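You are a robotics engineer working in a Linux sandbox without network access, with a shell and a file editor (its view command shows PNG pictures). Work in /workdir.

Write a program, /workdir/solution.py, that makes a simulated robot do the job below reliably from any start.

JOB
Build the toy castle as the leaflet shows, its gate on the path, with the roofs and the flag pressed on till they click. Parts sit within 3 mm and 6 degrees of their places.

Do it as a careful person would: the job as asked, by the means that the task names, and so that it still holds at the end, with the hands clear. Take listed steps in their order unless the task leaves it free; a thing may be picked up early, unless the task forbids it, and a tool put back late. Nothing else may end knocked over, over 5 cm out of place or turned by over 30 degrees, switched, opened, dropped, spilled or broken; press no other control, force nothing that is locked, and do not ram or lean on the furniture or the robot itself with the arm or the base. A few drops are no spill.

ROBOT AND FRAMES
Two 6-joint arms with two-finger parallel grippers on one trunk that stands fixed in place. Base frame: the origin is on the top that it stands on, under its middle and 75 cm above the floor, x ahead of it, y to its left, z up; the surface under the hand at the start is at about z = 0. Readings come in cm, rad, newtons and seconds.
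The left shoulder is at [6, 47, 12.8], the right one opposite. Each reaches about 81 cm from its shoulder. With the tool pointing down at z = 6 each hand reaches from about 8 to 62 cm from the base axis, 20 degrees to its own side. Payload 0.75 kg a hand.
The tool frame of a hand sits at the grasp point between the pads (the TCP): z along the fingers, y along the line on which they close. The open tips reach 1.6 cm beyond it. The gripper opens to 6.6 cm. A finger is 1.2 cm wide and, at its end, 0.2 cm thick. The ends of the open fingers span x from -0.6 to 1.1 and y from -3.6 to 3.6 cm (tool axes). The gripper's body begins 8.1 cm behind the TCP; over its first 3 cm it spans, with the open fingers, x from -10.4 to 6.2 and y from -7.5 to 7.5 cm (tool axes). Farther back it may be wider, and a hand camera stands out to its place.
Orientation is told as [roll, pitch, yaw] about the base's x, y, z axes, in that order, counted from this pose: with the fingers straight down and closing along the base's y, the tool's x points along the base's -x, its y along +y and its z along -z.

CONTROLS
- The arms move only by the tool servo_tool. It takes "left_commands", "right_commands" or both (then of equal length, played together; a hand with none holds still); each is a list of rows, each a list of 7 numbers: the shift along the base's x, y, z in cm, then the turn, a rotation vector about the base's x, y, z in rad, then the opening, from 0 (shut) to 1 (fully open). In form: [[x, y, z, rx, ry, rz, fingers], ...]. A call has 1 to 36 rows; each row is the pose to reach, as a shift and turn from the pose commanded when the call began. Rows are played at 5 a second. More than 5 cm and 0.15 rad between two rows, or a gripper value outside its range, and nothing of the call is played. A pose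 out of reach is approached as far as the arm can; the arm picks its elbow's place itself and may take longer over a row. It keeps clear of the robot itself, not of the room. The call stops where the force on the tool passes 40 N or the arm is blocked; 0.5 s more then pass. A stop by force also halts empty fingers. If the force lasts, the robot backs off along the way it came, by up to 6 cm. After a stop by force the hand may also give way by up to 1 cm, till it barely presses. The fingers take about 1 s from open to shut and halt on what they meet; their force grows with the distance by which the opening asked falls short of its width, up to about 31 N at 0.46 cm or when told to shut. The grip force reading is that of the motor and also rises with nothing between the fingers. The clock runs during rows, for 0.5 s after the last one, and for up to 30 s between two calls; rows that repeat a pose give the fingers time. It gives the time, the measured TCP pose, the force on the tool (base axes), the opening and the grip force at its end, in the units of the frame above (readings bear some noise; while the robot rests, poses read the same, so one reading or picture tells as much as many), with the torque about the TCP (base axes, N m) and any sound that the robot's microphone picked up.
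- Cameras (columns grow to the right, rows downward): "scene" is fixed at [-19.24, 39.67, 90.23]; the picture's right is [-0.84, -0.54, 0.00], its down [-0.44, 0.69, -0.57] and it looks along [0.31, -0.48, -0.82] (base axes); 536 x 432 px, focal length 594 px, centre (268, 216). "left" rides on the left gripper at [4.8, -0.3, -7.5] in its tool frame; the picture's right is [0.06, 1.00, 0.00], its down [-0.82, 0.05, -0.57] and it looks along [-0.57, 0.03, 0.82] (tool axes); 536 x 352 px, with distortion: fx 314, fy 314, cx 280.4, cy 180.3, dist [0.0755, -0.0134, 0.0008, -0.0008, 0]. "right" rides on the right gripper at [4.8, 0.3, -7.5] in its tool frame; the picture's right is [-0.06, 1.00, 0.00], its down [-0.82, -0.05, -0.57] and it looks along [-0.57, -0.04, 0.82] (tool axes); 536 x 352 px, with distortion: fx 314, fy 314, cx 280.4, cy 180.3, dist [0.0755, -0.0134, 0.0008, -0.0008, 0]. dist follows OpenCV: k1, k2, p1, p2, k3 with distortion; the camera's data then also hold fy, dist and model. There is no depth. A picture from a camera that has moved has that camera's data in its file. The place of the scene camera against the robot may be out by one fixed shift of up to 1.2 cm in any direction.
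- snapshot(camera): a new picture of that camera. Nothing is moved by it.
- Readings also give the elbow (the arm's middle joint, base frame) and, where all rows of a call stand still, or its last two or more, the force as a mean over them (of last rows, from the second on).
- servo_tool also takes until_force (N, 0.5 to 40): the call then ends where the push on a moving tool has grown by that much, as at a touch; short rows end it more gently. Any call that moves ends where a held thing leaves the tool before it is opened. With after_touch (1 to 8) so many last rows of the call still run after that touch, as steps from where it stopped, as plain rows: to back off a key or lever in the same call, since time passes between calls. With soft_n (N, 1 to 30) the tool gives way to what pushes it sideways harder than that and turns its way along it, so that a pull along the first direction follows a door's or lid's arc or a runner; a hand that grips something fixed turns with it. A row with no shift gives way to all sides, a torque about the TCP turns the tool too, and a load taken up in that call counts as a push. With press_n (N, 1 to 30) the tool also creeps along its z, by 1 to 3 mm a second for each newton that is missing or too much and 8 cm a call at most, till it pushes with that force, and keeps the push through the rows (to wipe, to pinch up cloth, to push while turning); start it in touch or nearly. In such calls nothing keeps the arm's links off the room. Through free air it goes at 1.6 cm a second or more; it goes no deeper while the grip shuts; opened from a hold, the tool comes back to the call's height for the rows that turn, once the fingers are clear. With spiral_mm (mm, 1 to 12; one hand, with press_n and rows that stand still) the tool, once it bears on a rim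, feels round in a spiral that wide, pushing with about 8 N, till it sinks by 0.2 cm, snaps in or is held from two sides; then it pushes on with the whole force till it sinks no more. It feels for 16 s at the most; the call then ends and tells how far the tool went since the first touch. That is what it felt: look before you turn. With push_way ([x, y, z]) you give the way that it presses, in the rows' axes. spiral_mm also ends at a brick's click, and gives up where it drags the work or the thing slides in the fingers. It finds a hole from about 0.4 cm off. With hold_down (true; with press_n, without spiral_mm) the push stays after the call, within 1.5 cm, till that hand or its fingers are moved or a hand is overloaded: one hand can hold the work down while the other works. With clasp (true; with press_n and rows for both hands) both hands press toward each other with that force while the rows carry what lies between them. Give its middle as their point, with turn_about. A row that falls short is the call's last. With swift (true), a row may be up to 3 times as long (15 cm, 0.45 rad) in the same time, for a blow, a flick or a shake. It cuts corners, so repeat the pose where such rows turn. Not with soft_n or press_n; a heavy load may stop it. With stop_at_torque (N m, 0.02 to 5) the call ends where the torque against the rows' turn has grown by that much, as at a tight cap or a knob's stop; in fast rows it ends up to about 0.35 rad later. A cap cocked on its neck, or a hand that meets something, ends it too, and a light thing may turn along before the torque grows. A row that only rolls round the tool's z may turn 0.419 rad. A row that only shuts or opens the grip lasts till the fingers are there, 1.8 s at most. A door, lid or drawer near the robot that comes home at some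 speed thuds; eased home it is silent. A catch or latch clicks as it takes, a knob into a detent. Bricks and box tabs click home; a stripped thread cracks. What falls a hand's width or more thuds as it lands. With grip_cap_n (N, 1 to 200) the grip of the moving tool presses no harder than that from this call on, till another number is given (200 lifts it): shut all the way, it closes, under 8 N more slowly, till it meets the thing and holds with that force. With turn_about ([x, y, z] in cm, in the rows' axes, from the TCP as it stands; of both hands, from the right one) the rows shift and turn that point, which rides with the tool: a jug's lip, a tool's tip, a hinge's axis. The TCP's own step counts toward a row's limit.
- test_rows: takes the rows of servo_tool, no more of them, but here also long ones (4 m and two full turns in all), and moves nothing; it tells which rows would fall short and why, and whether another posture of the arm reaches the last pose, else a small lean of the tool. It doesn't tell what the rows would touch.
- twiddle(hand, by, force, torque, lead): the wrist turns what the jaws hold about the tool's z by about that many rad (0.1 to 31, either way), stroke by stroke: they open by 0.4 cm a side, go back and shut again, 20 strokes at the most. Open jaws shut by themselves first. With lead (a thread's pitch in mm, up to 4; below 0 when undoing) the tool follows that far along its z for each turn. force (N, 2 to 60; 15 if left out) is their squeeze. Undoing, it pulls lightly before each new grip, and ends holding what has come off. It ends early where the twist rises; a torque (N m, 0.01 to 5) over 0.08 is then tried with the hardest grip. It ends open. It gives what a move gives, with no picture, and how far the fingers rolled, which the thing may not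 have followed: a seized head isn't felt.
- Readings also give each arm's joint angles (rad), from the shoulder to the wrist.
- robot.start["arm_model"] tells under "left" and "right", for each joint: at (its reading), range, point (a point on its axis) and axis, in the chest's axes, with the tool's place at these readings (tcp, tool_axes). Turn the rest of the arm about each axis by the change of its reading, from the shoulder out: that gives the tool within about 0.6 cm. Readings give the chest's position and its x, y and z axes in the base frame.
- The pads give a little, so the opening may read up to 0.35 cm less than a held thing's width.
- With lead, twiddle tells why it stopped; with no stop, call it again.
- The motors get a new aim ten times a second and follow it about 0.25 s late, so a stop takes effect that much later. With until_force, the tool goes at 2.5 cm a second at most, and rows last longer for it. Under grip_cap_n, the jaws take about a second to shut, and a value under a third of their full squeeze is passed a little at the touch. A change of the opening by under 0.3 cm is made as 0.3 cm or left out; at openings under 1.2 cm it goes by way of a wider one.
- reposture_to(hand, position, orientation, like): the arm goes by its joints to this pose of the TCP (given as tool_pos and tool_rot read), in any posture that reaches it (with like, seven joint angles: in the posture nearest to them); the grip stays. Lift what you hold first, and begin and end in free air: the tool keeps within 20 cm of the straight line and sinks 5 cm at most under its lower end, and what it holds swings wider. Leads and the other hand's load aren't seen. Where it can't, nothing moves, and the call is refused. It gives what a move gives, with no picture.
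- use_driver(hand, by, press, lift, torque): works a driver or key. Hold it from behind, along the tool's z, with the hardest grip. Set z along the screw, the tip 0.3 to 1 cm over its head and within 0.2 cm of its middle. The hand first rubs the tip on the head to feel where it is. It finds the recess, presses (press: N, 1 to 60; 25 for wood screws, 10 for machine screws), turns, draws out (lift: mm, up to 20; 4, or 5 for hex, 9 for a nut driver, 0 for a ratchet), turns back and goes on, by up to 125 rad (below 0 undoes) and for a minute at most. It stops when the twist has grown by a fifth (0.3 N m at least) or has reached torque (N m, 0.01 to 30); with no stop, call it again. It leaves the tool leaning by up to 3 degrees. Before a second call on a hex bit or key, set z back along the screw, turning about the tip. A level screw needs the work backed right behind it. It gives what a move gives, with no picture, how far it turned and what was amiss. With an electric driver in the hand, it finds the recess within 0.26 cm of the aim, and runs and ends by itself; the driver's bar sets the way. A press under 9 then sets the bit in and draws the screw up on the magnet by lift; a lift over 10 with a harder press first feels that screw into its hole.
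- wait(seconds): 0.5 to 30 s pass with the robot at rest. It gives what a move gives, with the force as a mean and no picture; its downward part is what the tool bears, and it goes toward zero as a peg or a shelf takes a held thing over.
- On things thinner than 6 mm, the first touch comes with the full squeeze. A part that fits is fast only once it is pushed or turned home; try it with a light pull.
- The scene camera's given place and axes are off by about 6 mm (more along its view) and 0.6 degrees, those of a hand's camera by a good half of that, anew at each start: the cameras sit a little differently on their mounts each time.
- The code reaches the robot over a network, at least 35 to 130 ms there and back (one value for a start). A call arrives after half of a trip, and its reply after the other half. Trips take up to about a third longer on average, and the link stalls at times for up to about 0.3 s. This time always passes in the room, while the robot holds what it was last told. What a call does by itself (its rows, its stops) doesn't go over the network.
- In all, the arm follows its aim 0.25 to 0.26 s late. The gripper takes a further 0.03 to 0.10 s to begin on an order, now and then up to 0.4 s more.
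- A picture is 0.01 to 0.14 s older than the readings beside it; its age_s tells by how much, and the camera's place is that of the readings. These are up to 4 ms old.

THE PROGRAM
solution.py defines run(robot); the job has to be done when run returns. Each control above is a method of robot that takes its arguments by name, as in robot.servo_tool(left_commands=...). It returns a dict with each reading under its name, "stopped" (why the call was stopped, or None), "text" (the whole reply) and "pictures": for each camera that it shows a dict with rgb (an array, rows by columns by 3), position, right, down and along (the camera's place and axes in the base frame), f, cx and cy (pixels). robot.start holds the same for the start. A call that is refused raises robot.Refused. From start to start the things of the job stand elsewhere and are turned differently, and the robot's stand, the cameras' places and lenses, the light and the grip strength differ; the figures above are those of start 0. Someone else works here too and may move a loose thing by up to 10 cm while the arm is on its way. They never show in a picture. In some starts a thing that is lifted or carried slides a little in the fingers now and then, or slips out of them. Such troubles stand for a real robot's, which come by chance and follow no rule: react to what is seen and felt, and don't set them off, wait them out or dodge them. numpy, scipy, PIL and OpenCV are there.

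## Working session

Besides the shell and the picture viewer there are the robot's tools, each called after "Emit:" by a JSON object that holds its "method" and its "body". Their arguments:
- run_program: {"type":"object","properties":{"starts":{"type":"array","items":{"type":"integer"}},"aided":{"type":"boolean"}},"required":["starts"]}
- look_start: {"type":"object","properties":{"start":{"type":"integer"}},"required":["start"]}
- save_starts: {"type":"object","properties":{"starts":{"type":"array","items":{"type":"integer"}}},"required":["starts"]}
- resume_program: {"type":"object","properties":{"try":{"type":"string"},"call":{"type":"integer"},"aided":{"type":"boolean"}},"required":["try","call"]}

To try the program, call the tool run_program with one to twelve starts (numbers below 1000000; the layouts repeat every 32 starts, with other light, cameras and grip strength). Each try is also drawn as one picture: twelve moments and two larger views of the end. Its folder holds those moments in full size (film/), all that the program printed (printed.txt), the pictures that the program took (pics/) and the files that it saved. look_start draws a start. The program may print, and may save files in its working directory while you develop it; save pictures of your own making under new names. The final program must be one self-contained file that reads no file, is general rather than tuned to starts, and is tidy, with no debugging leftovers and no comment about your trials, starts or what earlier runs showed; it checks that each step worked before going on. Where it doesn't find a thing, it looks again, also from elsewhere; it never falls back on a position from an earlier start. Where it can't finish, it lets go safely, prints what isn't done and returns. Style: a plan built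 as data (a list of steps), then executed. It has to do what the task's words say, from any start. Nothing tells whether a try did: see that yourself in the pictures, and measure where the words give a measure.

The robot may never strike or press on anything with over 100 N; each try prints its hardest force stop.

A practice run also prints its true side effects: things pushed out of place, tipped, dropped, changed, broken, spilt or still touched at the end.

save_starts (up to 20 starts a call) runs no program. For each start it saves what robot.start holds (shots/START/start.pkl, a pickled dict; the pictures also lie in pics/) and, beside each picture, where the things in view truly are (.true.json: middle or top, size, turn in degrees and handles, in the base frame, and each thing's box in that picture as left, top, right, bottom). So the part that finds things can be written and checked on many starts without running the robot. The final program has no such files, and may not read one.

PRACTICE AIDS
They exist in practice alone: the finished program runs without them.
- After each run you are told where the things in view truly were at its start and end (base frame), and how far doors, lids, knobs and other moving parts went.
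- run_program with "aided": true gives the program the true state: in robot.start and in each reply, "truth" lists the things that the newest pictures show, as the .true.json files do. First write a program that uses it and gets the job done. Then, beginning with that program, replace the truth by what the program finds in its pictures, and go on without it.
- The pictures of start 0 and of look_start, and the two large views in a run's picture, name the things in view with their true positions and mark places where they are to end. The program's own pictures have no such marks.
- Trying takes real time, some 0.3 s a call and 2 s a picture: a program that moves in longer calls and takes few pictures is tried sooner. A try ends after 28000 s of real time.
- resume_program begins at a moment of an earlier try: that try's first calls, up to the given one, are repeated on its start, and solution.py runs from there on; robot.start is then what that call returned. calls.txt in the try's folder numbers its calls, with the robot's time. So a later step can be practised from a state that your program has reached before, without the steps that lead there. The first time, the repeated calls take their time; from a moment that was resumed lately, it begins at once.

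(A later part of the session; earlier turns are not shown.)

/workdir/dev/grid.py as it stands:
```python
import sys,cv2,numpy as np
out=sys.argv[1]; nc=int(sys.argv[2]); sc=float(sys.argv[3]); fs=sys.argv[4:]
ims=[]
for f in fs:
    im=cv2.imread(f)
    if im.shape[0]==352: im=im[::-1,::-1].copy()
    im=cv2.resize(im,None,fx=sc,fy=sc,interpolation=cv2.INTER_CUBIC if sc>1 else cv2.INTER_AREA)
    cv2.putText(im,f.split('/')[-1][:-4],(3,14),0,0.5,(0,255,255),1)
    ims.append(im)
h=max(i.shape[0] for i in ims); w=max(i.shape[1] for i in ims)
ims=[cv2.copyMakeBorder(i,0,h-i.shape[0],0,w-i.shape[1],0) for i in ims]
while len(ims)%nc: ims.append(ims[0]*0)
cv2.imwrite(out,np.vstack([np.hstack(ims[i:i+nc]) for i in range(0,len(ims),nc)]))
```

View /workdir/view/a.png

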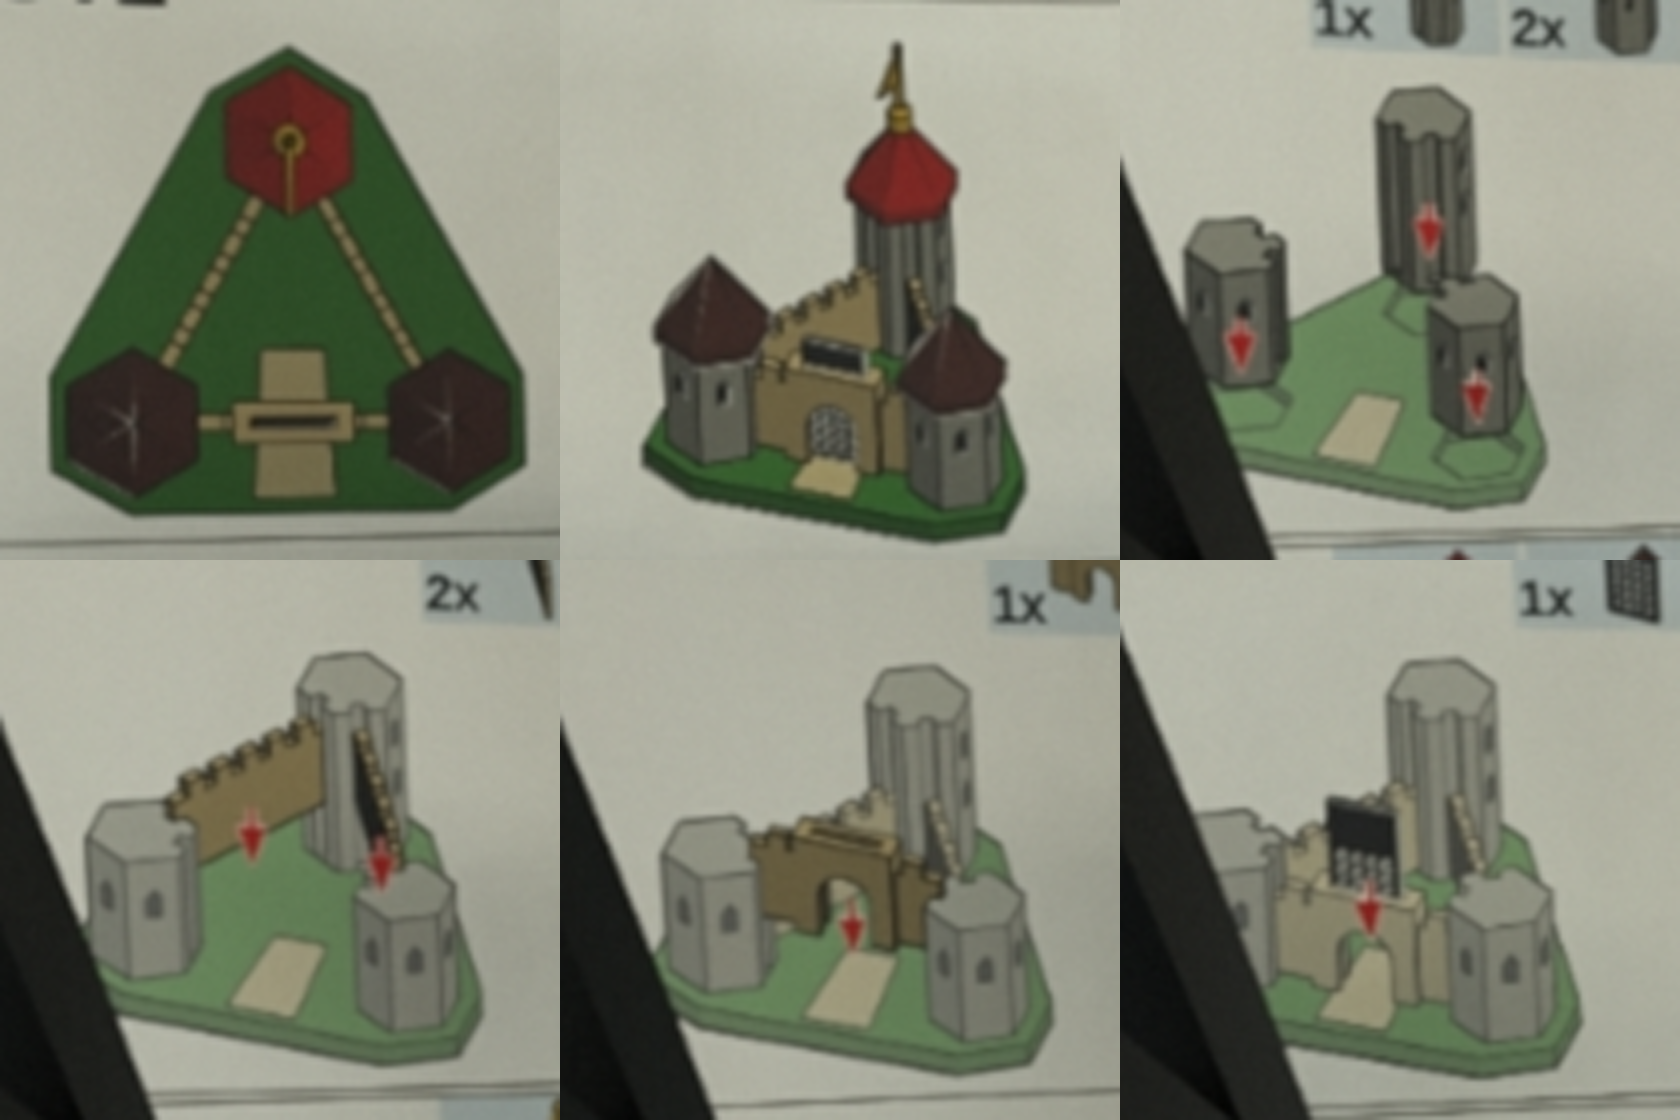

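Emit:
{"method": "run_program", "body": {"starts": [0], "aided": true}}

```text
start 0: the program ran to its end; ended at 75 s after 56 calls; force stops 0; side effects: none; picture: runs/005_start0/film.png
truly, at the start (base frame, cm): castle base middle [26.9, -5.2, 0.7], turned 169.0 degrees; short tower middle [33.3, 12.7, 3.9], turned -153.0 degrees; short tower middle [38.5, 38.5, 3.9], turned 137.0 degrees; tall tower middle [9.3, 2.7, 5.2], turned -165.0 degrees; castle wall middle [28.7, -27.1, 3.6], turned -86.0 degrees; castle wall middle [33.7, -26.8, 3.6], turned -86.0 degrees; gate wall middle [9.9, -22.4, 2.9], turned 79.0 degrees; portcullis middle [38.3, -36.8, 4.6], turned -86.0 degrees; tower roof middle [46.0, 26.9, 2.5], turned 130.0 degrees; tower roof middle [19.9, 16.3, 2.5], turned 117.0 degrees; tower roof middle [27.4, 27.6, 2.5], turned -93.0 degrees; toy flag middle [26.6, -39.3, 0.9], turned -105.0 degrees; leaflet middle [54.9, -13.1, 13.3], turned -86.0 degrees; slotted board middle [34.0, -30.7, 1.2], turned -86.0 degrees
truly, at the end (base frame, cm): castle base middle [26.9, -5.2, 0.7], turned 169.0 degrees; short tower middle [33.3, 12.7, 3.9], turned -153.0 degrees; tall tower middle [9.3, 2.7, 5.2], turned -165.0 degrees; castle wall middle [28.7, -27.1, 3.6], turned -86.0 degrees; castle wall middle [33.7, -26.8, 3.6], turned -86.0 degrees; gate wall middle [9.9, -22.4, 2.9], turned 79.0 degrees; portcullis middle [38.3, -36.8, 4.6], turned -86.0 degrees; tower roof middle [19.9, 16.3, 2.5], turned 117.0 degrees; tower roof middle [27.4, 27.6, 2.5], turned -93.0 degrees; toy flag middle [26.6, -39.3, 0.9], turned -105.0 degrees; slotted board middle [34.0, -30.7, 1.2], turned -86.0 degrees; leaflet middle [54.9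, -13.1, 13.3], turned -86.0 degrees
ot [26.99, 28.48, 9.87] [-0.017, -0.009, -1.204] None {}
left cmd [26.35 27.6   8.97] got [26.32, 27.7, 9.45] [-0.012, -0.003, -0.004] None {}
left cmd [28.22 27.6   9.02] got [27.94, 27.76, 9.5] [-0.007, 0.44, 0.005] None {}
left cmd [25. 10. 20.] got [25.06, 10.37, 20.27] [-0.004, 0.438, 0.01] None {}
left cmd [27.56 -5.2  14.1 ] got [27.22, -1.66, 15.43] [0.0, 0.438, 0.014] None {'left hand out of reach, approached as far as the arm can': 'row 5 (row 5: the arm is stretched; short by 1.1 cm and 0.0 rad)'}
left cmd [23.73 -1.21 13.08] got [23.08, 2.43, 13.01] [-0.007, 0.032, -0.895] None {}
left cmd [27.05 -0.1  13.08] got [26.15, 3.45, 13.96] [-0.026, 0.007, -1.599] None {}
left cmd [25. 25. 22.] got [24.43, 28.11, 23.55] [-0.003, -0.002, -0.005] None {}
right cmd [ 28.05 -27.    12.05] got [27.75, -27.06, 12.78] [0.012, -0.01, -0.002] None {}
right cmd [ 30.79 -27.    12.32] got [30.32, -27.16, 12.86] [0.007, 0.442, -0.002] None {}
right cmd [ 28.95 -28.64  12.05] got [28.83, -28.76, 12.17] [0.026, 0.016, 0.992] None {}
right cmd [ 30.06 -28.95  12.05] got [29.7, -29.08, 12.61] [0.022, -0.009, 1.599] None {}
right cmd [ 36.8  -36.8   12.96] got [36.44, -36.75, 13.54] [0.009, -0.004, 0.009] None {}
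right cmd [ 39.11 -36.8   13.12] got [38.82, -36.99, 13.6] [0.005, 0.44, -0.003] None {}
right cmd [ 37.49 -38.06  12.96] got [37.47, -37.99, 12.9] [0.035, 0.012, 0.998] None {}
right cmd [ 26. -39.  13.] got [26.18, -39.02, 13.27] [0.025, 0.0, 0.999] None {}
right cmd [ 25.1  -39.3    5.86] got [24.97, -39.33, 6.88] [0.018, -0.016, 0.007] None {}
right cmd [ 25.79 -40.56   5.86] got [25.37, -40.71, 6.49] [0.014, -0.009, 1.0] None {}
right cmd [ 27.04 -38.62   6.02] got [26.6, -38.77, 6.72] [0.024, 0.435, 1.0] None {}
right cmd [ 24. -36.  16.] got [23.82, -36.41, 15.89] [0.024, 0.469, 1.002] None {}
right cmd [ 14. -22.  16.] got [14.37, -22.06, 16.06] [0.009, 0.011, 0.998] None {}
right cmd [  7.95 -22.4   10.85] got [11.91, -22.14, 14.3] [0.002, 0.004, 0.632] None {'right hand out of reach, approached as far as the arm can': "row 4 (row 4: the arm would meet the robot's body; short by 1.0 cm and 0.14 rad)"}
right cmd [  8.85 -24.04  10.85] got [12.61, -23.54, 14.45] [0.017, 0.003, 1.625] None {}
right cmd [ 10.03 -21.62  11.12] got [13.8, -21.65, 14.78] [0.298, 0.351, 2.074] None {}
right cmd [ 11.05 -23.98  10.85] got [14.82, -23.69, 14.39] [0.035, -0.012, 2.833] None {}
right cmd [ 20. -22.  20.] got [23.59, -21.77, 23.49] [0.021, -0.018, 2.832] None {}
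```

```bash
cd /workdir; ls runs/005_start0; head -5 runs/005_start0/printed.txt; python3 dev/grid.py view/a.png 4 1 $(ls runs/005_start0/pics/*left.png | tail -10);  python3 dev/grid.py view/b.png 4 1 $(ls runs/005_start0/pics/*right.png | tail -14)
```

```text
calls.txt
film
film.png
log.pkl
pics
printed.txt
solution.py
right cmd [ 30. -30.  22.] got [29.9, -29.84, 22.05] [-0.01, 0.019, 0.002] None {}
left cmd [31.8  12.7  12.76] got [31.89, 12.78, 13.54] [-0.011, -0.009, 0.0] None {}
left cmd [34.11 12.7  12.92] got [33.91, 12.8, 13.26] [-0.002, 0.441, 0.007] None {}
left cmd [32.37 13.87 12.76] got [32.39, 13.95, 11.86] [-0.019, 0.029, -0.894] None {}
left cmd [33.34 14.2  12.76] got [33.06, 14.5, 12.31] [-0.037, 0.014, -1.599] None {}
```

View /workdir/view/a.png

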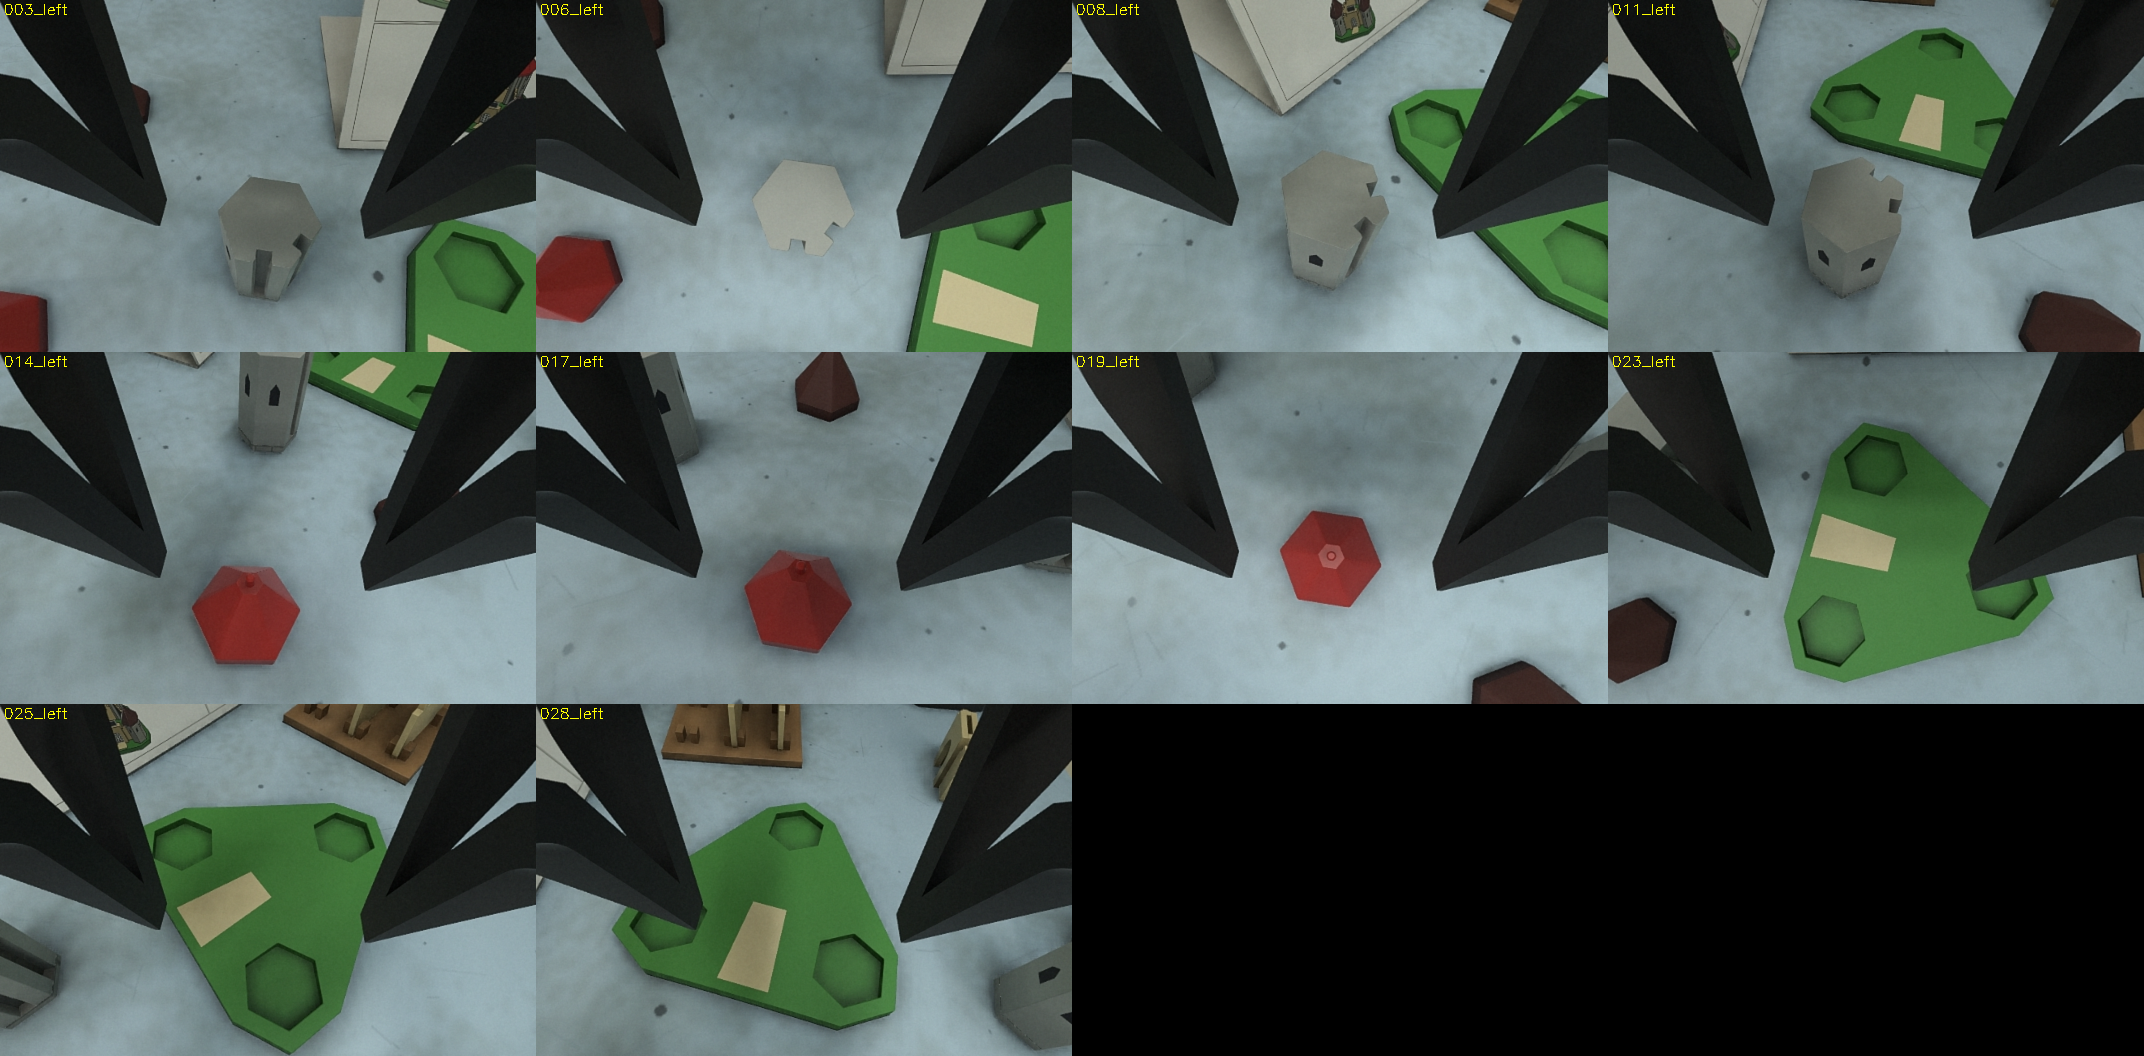

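View /workdir/view/b.png

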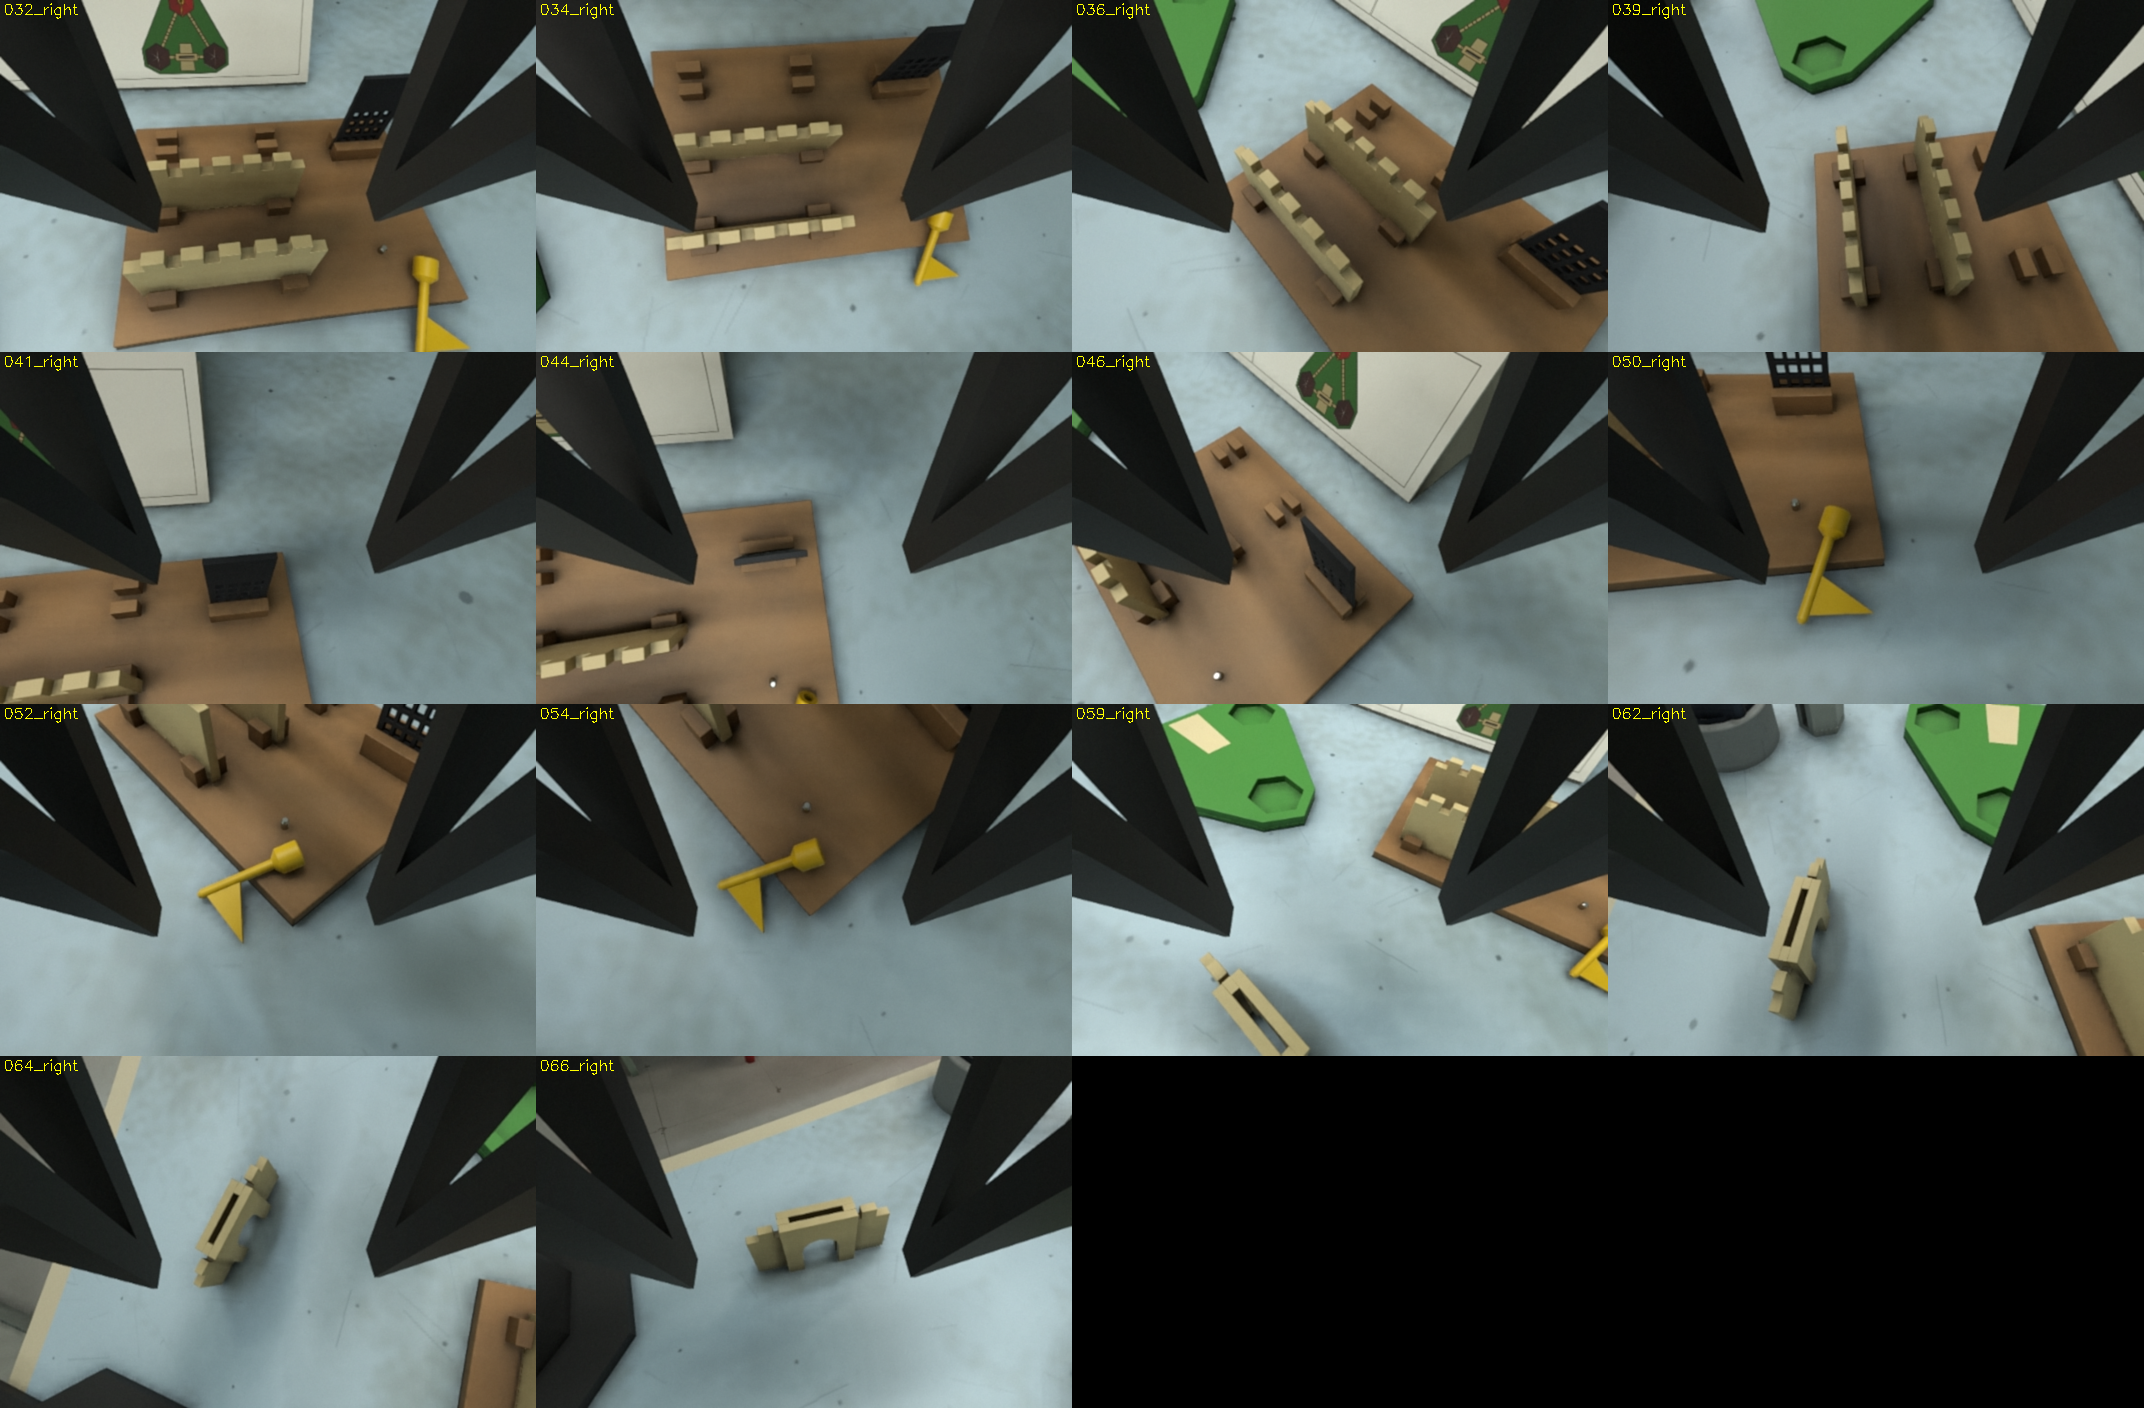

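```bash
cd /workdir; python3 - <<'E'
import cv2,numpy as np
P='runs/005_start0/pics/'
def c(f,x0,y0,w,s,g=1):
    im=cv2.imread(P+f+'.png')[::-1,::-1]
    im=im[y0:y0+w,x0:x0+w].astype(np.float32)
    im=np.clip((im-im.min())*255/(im.max()-im.min()),0,255).astype(np.uint8)
    return cv2.resize(im,(520,520),interpolation=cv2.INTER_CUBIC)
a=[c('003_left',200,170,140,4),c('006_left',200,140,130,4),c('014_left',210,0,120,4),c('017_left',195,180,130,4)]
b=[c('017_left',250,0,90,4),c('025_left',225,225,120,4),c('066_right',200,100,160,4),c('062_right',120,150,170,4)]
d=[c('050_right',150,135,150,4),c('050_right',140,0,100,4),c('032_right',320,60,110,4),c('032_right',115,140,210,4)]
cv2.imwrite('view/a.png',np.vstack([np.hstack(a),np.hstack(b),np.hstack(d)]))
E
```

```text
(no output)
```

View /workdir/view/a.png

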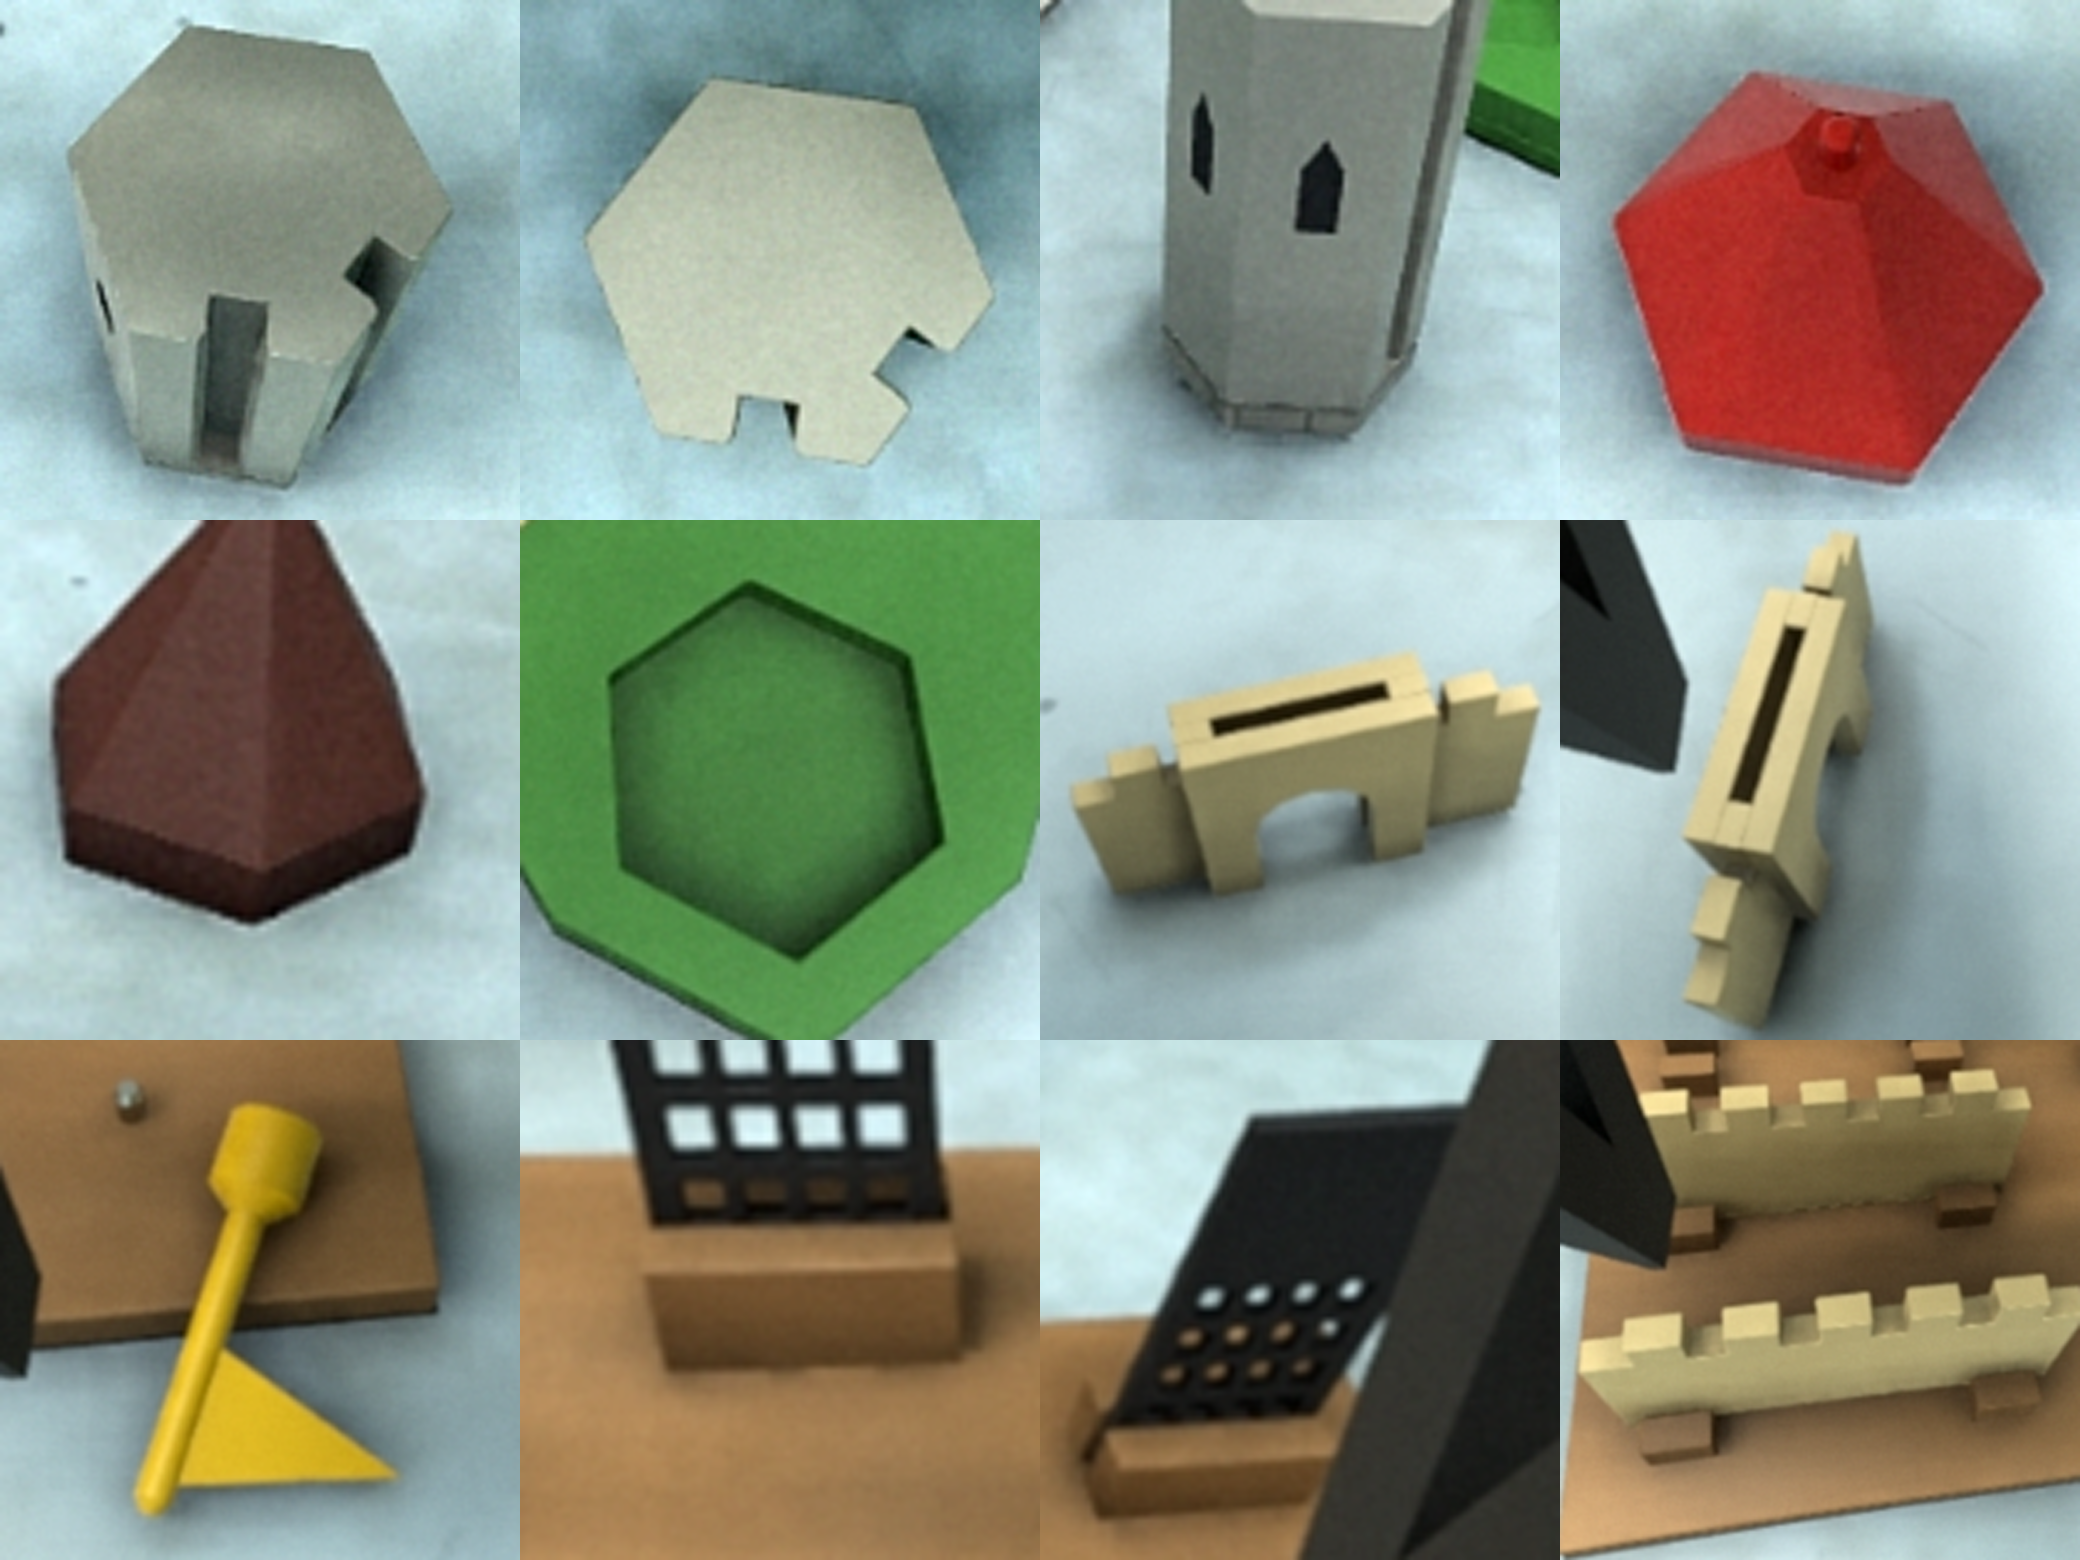

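```bash
cd /workdir; cat > dev/ex3.py <<'E'
import numpy as np, pickle
from scipy.spatial.transform import Rotation as Rot
R0=np.diag([-1.,1,-1])
def rot_of(rpy): return Rot.from_euler('xyz',rpy).as_matrix()@R0
LOG=[]
def run(robot):
    st=robot.start
    for side,sg in (('right',-1),('left',1)):
        p0=np.array(st[side+'_tool_pos']); Rs=rot_of(st[side+'_tool_rot'])
        for y in (3,10,16,22,30,40):
            for yaw in (0,-sg*1.57,sg*1.0,-sg*2.6):
              for z in (4,):
                w=Rot.from_matrix(rot_of([0,0,yaw])@Rs.T).as_rotvec()
                rows=[list(np.array([x,sg*y,z])-p0)+list(w)+[1] for x in range(30,-8,-2)]
                r=robot.test_rows(**{side+'_commands':rows})
                if y==22 and yaw==0: print(r)
                print(side,y,yaw,z,r['text'][:260].replace('\n',' / '))
    for g in (1,.8,.6,.4,.2,0.09,0.045,0):
        row=[[0,0,0,0,0,0,g]]*6
        if g==1:
            r=robot.servo_tool(left_commands=[[0,5*k/2,0,0,0,0,1] for k in range(1,9)],right_commands=[[-k,k,0,0,0,0,1] for k in range(1,9)])
        r=robot.servo_tool(left_commands=row,right_commands=row)
        print(g,r['left_width'],r['right_width'],r['left_grasp_force'],r['right_grasp_force'])
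        for side in ('left','right'):
            s=robot.snapshot(camera=side)
            LOG.append(dict(side=side,pic=s['pictures'][side],read={k:v for k,v in r.items() if k not in('pictures','text','truth')}))
    pickle.dump(LOG,open('log.pkl','wb'))
E
cp dev/ex3.py solution.py
```

```text
(no output)
```

Emit:
{"method": "run_program", "body": {"starts": [0]}}

```text
start 0: the program ran to its end; ended at 26 s after 73 calls; force stops 0; side effects: none; picture: runs/006_start0/film.png
truly, at the start (base frame, cm): castle base middle [26.9, -5.2, 0.7], turned 169.0 degrees; short tower middle [33.3, 12.7, 3.9], turned -153.0 degrees; short tower middle [38.5, 38.5, 3.9], turned 137.0 degrees; tall tower middle [9.3, 2.7, 5.2], turned -165.0 degrees; castle wall middle [28.7, -27.1, 3.6], turned -86.0 degrees; castle wall middle [33.7, -26.8, 3.6], turned -86.0 degrees; gate wall middle [9.9, -22.4, 2.9], turned 79.0 degrees; portcullis middle [38.3, -36.8, 4.6], turned -86.0 degrees; tower roof middle [46.0, 26.9, 2.5], turned 130.0 degrees; tower roof middle [19.9, 16.3, 2.5], turned 117.0 degrees; tower roof middle [27.4, 27.6, 2.5], turned -93.0 degrees; toy flag middle [26.6, -39.3, 0.9], turned -105.0 degrees; leaflet middle [54.9, -13.1, 13.3], turned -86.0 degrees; slotted board middle [34.0, -30.7, 1.2], turned -86.0 degrees
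truly, at the end (base frame, cm): castle base middle [26.9, -5.2, 0.7], turned 169.0 degrees; short tower middle [33.3, 12.7, 3.9], turned -153.0 degrees; short tower middle [38.5, 38.5, 3.9], turned 137.0 degrees; tall tower middle [9.3, 2.7, 5.2], turned -165.0 degrees; castle wall middle [28.7, -27.1, 3.6], turned -86.0 degrees; castle wall middle [33.7, -26.8, 3.6], turned -86.0 degrees; gate wall middle [9.9, -22.4, 2.9], turned 79.0 degrees; portcullis middle [38.3, -36.8, 4.6], turned -86.0 degrees; tower roof middle [46.0, 26.9, 2.5], turned 130.0 degrees; tower roof middle [19.9, 16.3, 2.5], turned 117.0 degrees; tower roof middle [27.4, 27.6, 2.5], turned -93.0 degrees; toy flag middle [26.6, -39.3, 0.9], turned -105.0 degrees; leaflet middle [54.9, -13.1, 13.3], turned -86.0 degrees; slotted board middle [34.0, -30.7, 1.2], turned -86.0 degrees
 here)
left 22 -1.57 4 left hand would fall short: row 11, 12, 13, 14, 15, 16, 17, 18, 19 (row 11: the arm would meet the robot's body; short by 1.4 cm and 0.0 rad; no clear posture reaches the last pose from here)
left 22 1.0 4 left hand would fall short: row 10, 11, 12, 13, 14, 15, 16, 17, 18, 19 (row 10: the arm would meet the robot's body; short by 0.4 cm and 0.0 rad; no clear posture reaches the last pose from here)
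left 22 -2.6 4 left hand would fall short: row 11, 12, 13, 14, 15, 16, 17, 18, 19 (row 11: the arm would meet the robot's body; short by 1.7 cm and 0.0 rad; no clear posture reaches the last pose from here)
left 30 0 4 left hand would fall short: row 12, 13, 14, 15, 16, 17, 18, 19 (row 12: the arm would meet the robot's body; short by 2.3 cm and 0.0 rad; no clear posture reaches the last pose from here)
left 30 -1.57 4 left hand would fall short: row 12, 13, 14, 15, 16, 17, 18, 19 (row 12: the arm would meet the robot's body; short by 1.7 cm and 0.0 rad; no clear posture reaches the last pose from here)
left 30 1.0 4 left hand would fall short: row 11, 12, 13, 14, 15, 16, 17, 18, 19 (row 11: the arm would meet the robot's body; short by 0.6 cm and 0.0 rad; no clear posture reaches the last pose from here)
left 30 -2.6 4 left hand would fall short: row 12, 13, 14, 15, 16, 17, 18, 19 (row 12: the arm would meet the robot's body; short by 1.8 cm and 0.0 rad; no clear posture reaches the last pose from here)
left 40 0 4 left hand would fall short: row 7, 8, 9, 10, 11, 12, 13, 14, 15, 16, 17, 18, 19 (row 7: the arm would meet the robot's body; short by 0.9 cm and 0.0 rad; no clear posture reaches the last pose from here)
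left 40 -1.57 4 left hand would fall short: row 6, 7, 8, 9, 10, 11, 12, 13, 14, 15, 16, 17, 18, 19 (row 6: the arm would meet the robot's body; short by 2.3 cm and 0.0 rad; no clear posture reaches the last pose from here)
left 40 1.0 4 left hand would fall short: row 6, 7, 8, 9, 10, 11, 12, 13, 14, 15, 16, 17, 18, 19 (row 6: the arm would meet the robot's body; short by 2.3 cm and 0.0 rad; no clear posture reaches the last pose from here)
left 40 -2.6 4 left hand would fall short: row 6, 7, 8, 9, 10, 11, 12, 13, 14, 15, 16, 17, 18, 19 (row 6: the arm would meet the robot's body; short by 1.6 cm and 0.0 rad; no clear posture reaches the last pose from here)
1 6.59 6.59 0.1 0.1
0.8 5.31 5.31 0.1 0.0
0.6 4.0 4.0 0.1 0.1
0.4 2.59 2.59 0.1 0.0
0.2 1.31 1.31 0.0 0.0
0.09 0.61 0.61 0.0 0.1
0.045 0.35 0.26 0.0 0.0
0 0.0 0.0 23.9 24.0
```

```bash
cd /workdir; grep -a "^{" runs/006_start0/printed.txt | cut -c1-700; python3 - <<'E'
import re
for l in open('runs/006_start0/printed.txt'):
    m=re.match(r'(right|left) (\d+) (\S+) 4 (.*)',l)
    if m and m[1]=='right':
        k=re.search(r'\(row (\d+): ([^;]*); short by ([\d.]+)',m[4])
        print(m[1],m[2],m[3], (32-2*int(k[1])+float(k[3]),k[2]) if k else m[4])
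E
python3 dev/grid.py view/a.png 4 0.8 $(ls runs/006_start0/pics/*left.png | tail -8)
```

```text
{'stopped': None, 'text': "right hand would fall short: row 11, 12, 13, 14, 15, 16, 17, 18, 19 (row 11: the arm would meet the robot's body; short by 2.0 cm and 0.0 rad; no clear posture reaches the last pose from here)", 'right hand would fall short': "row 11, 12, 13, 14, 15, 16, 17, 18, 19 (row 11: the arm would meet the robot's body; short by 2.0 cm and 0.0 rad; no clear posture reaches the last pose from here)", 'pictures': {}}
{'stopped': None, 'text': "left hand would fall short: row 11, 12, 13, 14, 15, 16, 17, 18, 19 (row 11: the arm would meet the robot's body; short by 2.0 cm and 0.0 rad; no clear posture reaches the last pose from here)", 'left hand would fall short': "row 11, 12, 13, 14, 15, 16, 17, 18, 19 (row 11: the arm would meet the robot's body; short by 2.0 cm and 0.0 rad; no clear posture reaches the last pose from here)", 'pictures': {}}
right 3 0 (16.6, "the arm would meet the robot's body")
right 3 1.57 (16.1, "the arm would meet the robot's body")
right 3 -1.0 (16.7, "the arm would meet the robot's body")
right 3 2.6 (16.0, "the arm would meet the robot's body")
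right 10 0 (14.9, "the arm would meet the robot's body")
right 10 1.57 (14.5, "the arm would meet the robot's body")
right 10 -1.0 (15.2, "the arm would meet the robot's body")
right 10 2.6 (14.4, "the arm would meet the robot's body")
right 16 0 (13.5, "the arm would meet the robot's body")
right 16 1.57 (12.9, "the arm would meet the robot's body")
right 16 -1.0 (13.9, "the arm would meet the robot's body")
right 16 2.6 (13.1, "the arm would meet the robot's body")
right 22 0 (12.0, "the arm would meet the robot's body")
right 22 1.57 (11.4, "the arm would meet the robot's body")
right 22 -1.0 (12.4, "the arm would meet the robot's body")
right 22 2.6 (11.6, "the arm would meet the robot's body")
right 30 0 (10.4, "the arm would meet the robot's body")
right 30 1.57 (9.7, "the arm would meet the robot's body")
right 30 -1.0 (10.6, "the arm would meet the robot's body")
right 30 2.6 (9.8, "the arm would meet the robot's body")
right 40 0 (18.9, "the arm would meet the robot's body")
right 40 1.57 (22.3, "the arm would meet the robot's body")
right 40 -1.0 (22.3, "the arm would meet the robot's body")
right 40 2.6 (21.6, "the arm would meet the robot's body")
```

View /workdir/view/a.png

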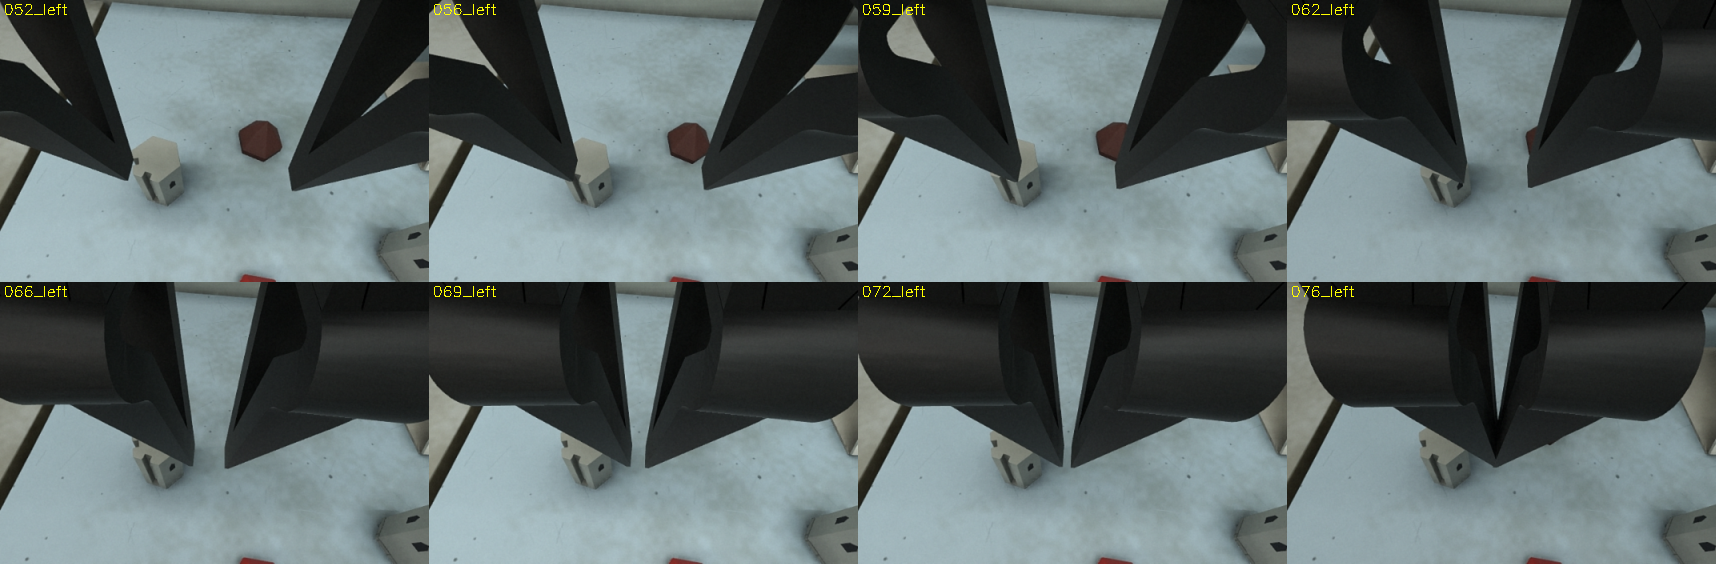

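```bash
cd /workdir; cp runs/006_start0/log.pkl dev/fingers0.pkl; cp runs/005_start0/log.pkl dev/parts0.pkl; cat > dev/ex4.py <<'E'
import numpy as np, pickle, re
from scipy.spatial.transform import Rotation as Rot
R0=np.diag([-1.,1,-1])
def rot_of(rpy): return Rot.from_euler('xyz',rpy).as_matrix()@R0
def run(robot):
    st=robot.start
    side,sg='left',1
    p0=np.array(st[side+'_tool_pos']); Rs=rot_of(st[side+'_tool_rot'])
    def short(t):
        t=t.replace("the arm would meet the robot's body",'BODY').replace('left hand would fall short: ','')
        return re.sub(r'row \d+(, \d+)+ ','',t)[:170]
    for rad,z in ((22,4),(30,4),(44,4),(44,12),(44,22),(30,22),(30,35),(52,4)):
        rows=[]
        for az in range(50,121,2):
            a=np.radians(az)
            w=Rot.from_matrix(rot_of([0,0,-a])@Rs.T).as_rotvec()
            rows.append(list(np.array([6+rad*np.cos(a),47-rad*np.sin(a),z])-p0)+list(w)+[1])
        print('sweep',rad,z,short(robot.test_rows(left_commands=rows)['text']))
        if rad==44 and z<20 or (rad,z)==(30,4):
            for k in (14,16,18,20,23,26,30):
                print('   single',50+2*k,short(robot.test_rows(left_commands=[rows[k]])['text']))
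    for az in (0,45,70,-40):
        a=np.radians(az); rows=[]
        for rad in np.arange(40,5,-1):
            w=Rot.from_matrix(rot_of([0,0,-a])@Rs.T).as_rotvec()
            rows.append(list(np.array([6+rad*np.cos(a),47-rad*np.sin(a),3])-p0)+list(w)+[1])
        print('inward',az,short(robot.test_rows(left_commands=rows)['text']))
    try:
        r=robot.reposture_to(hand='left',position=[7.5,12,20],orientation=[0,0,-1.5]); print(r['text'])
    except robot.Refused as e: print('refused',e)
E
cp dev/ex4.py solution.py
```

```text
(no output)
```

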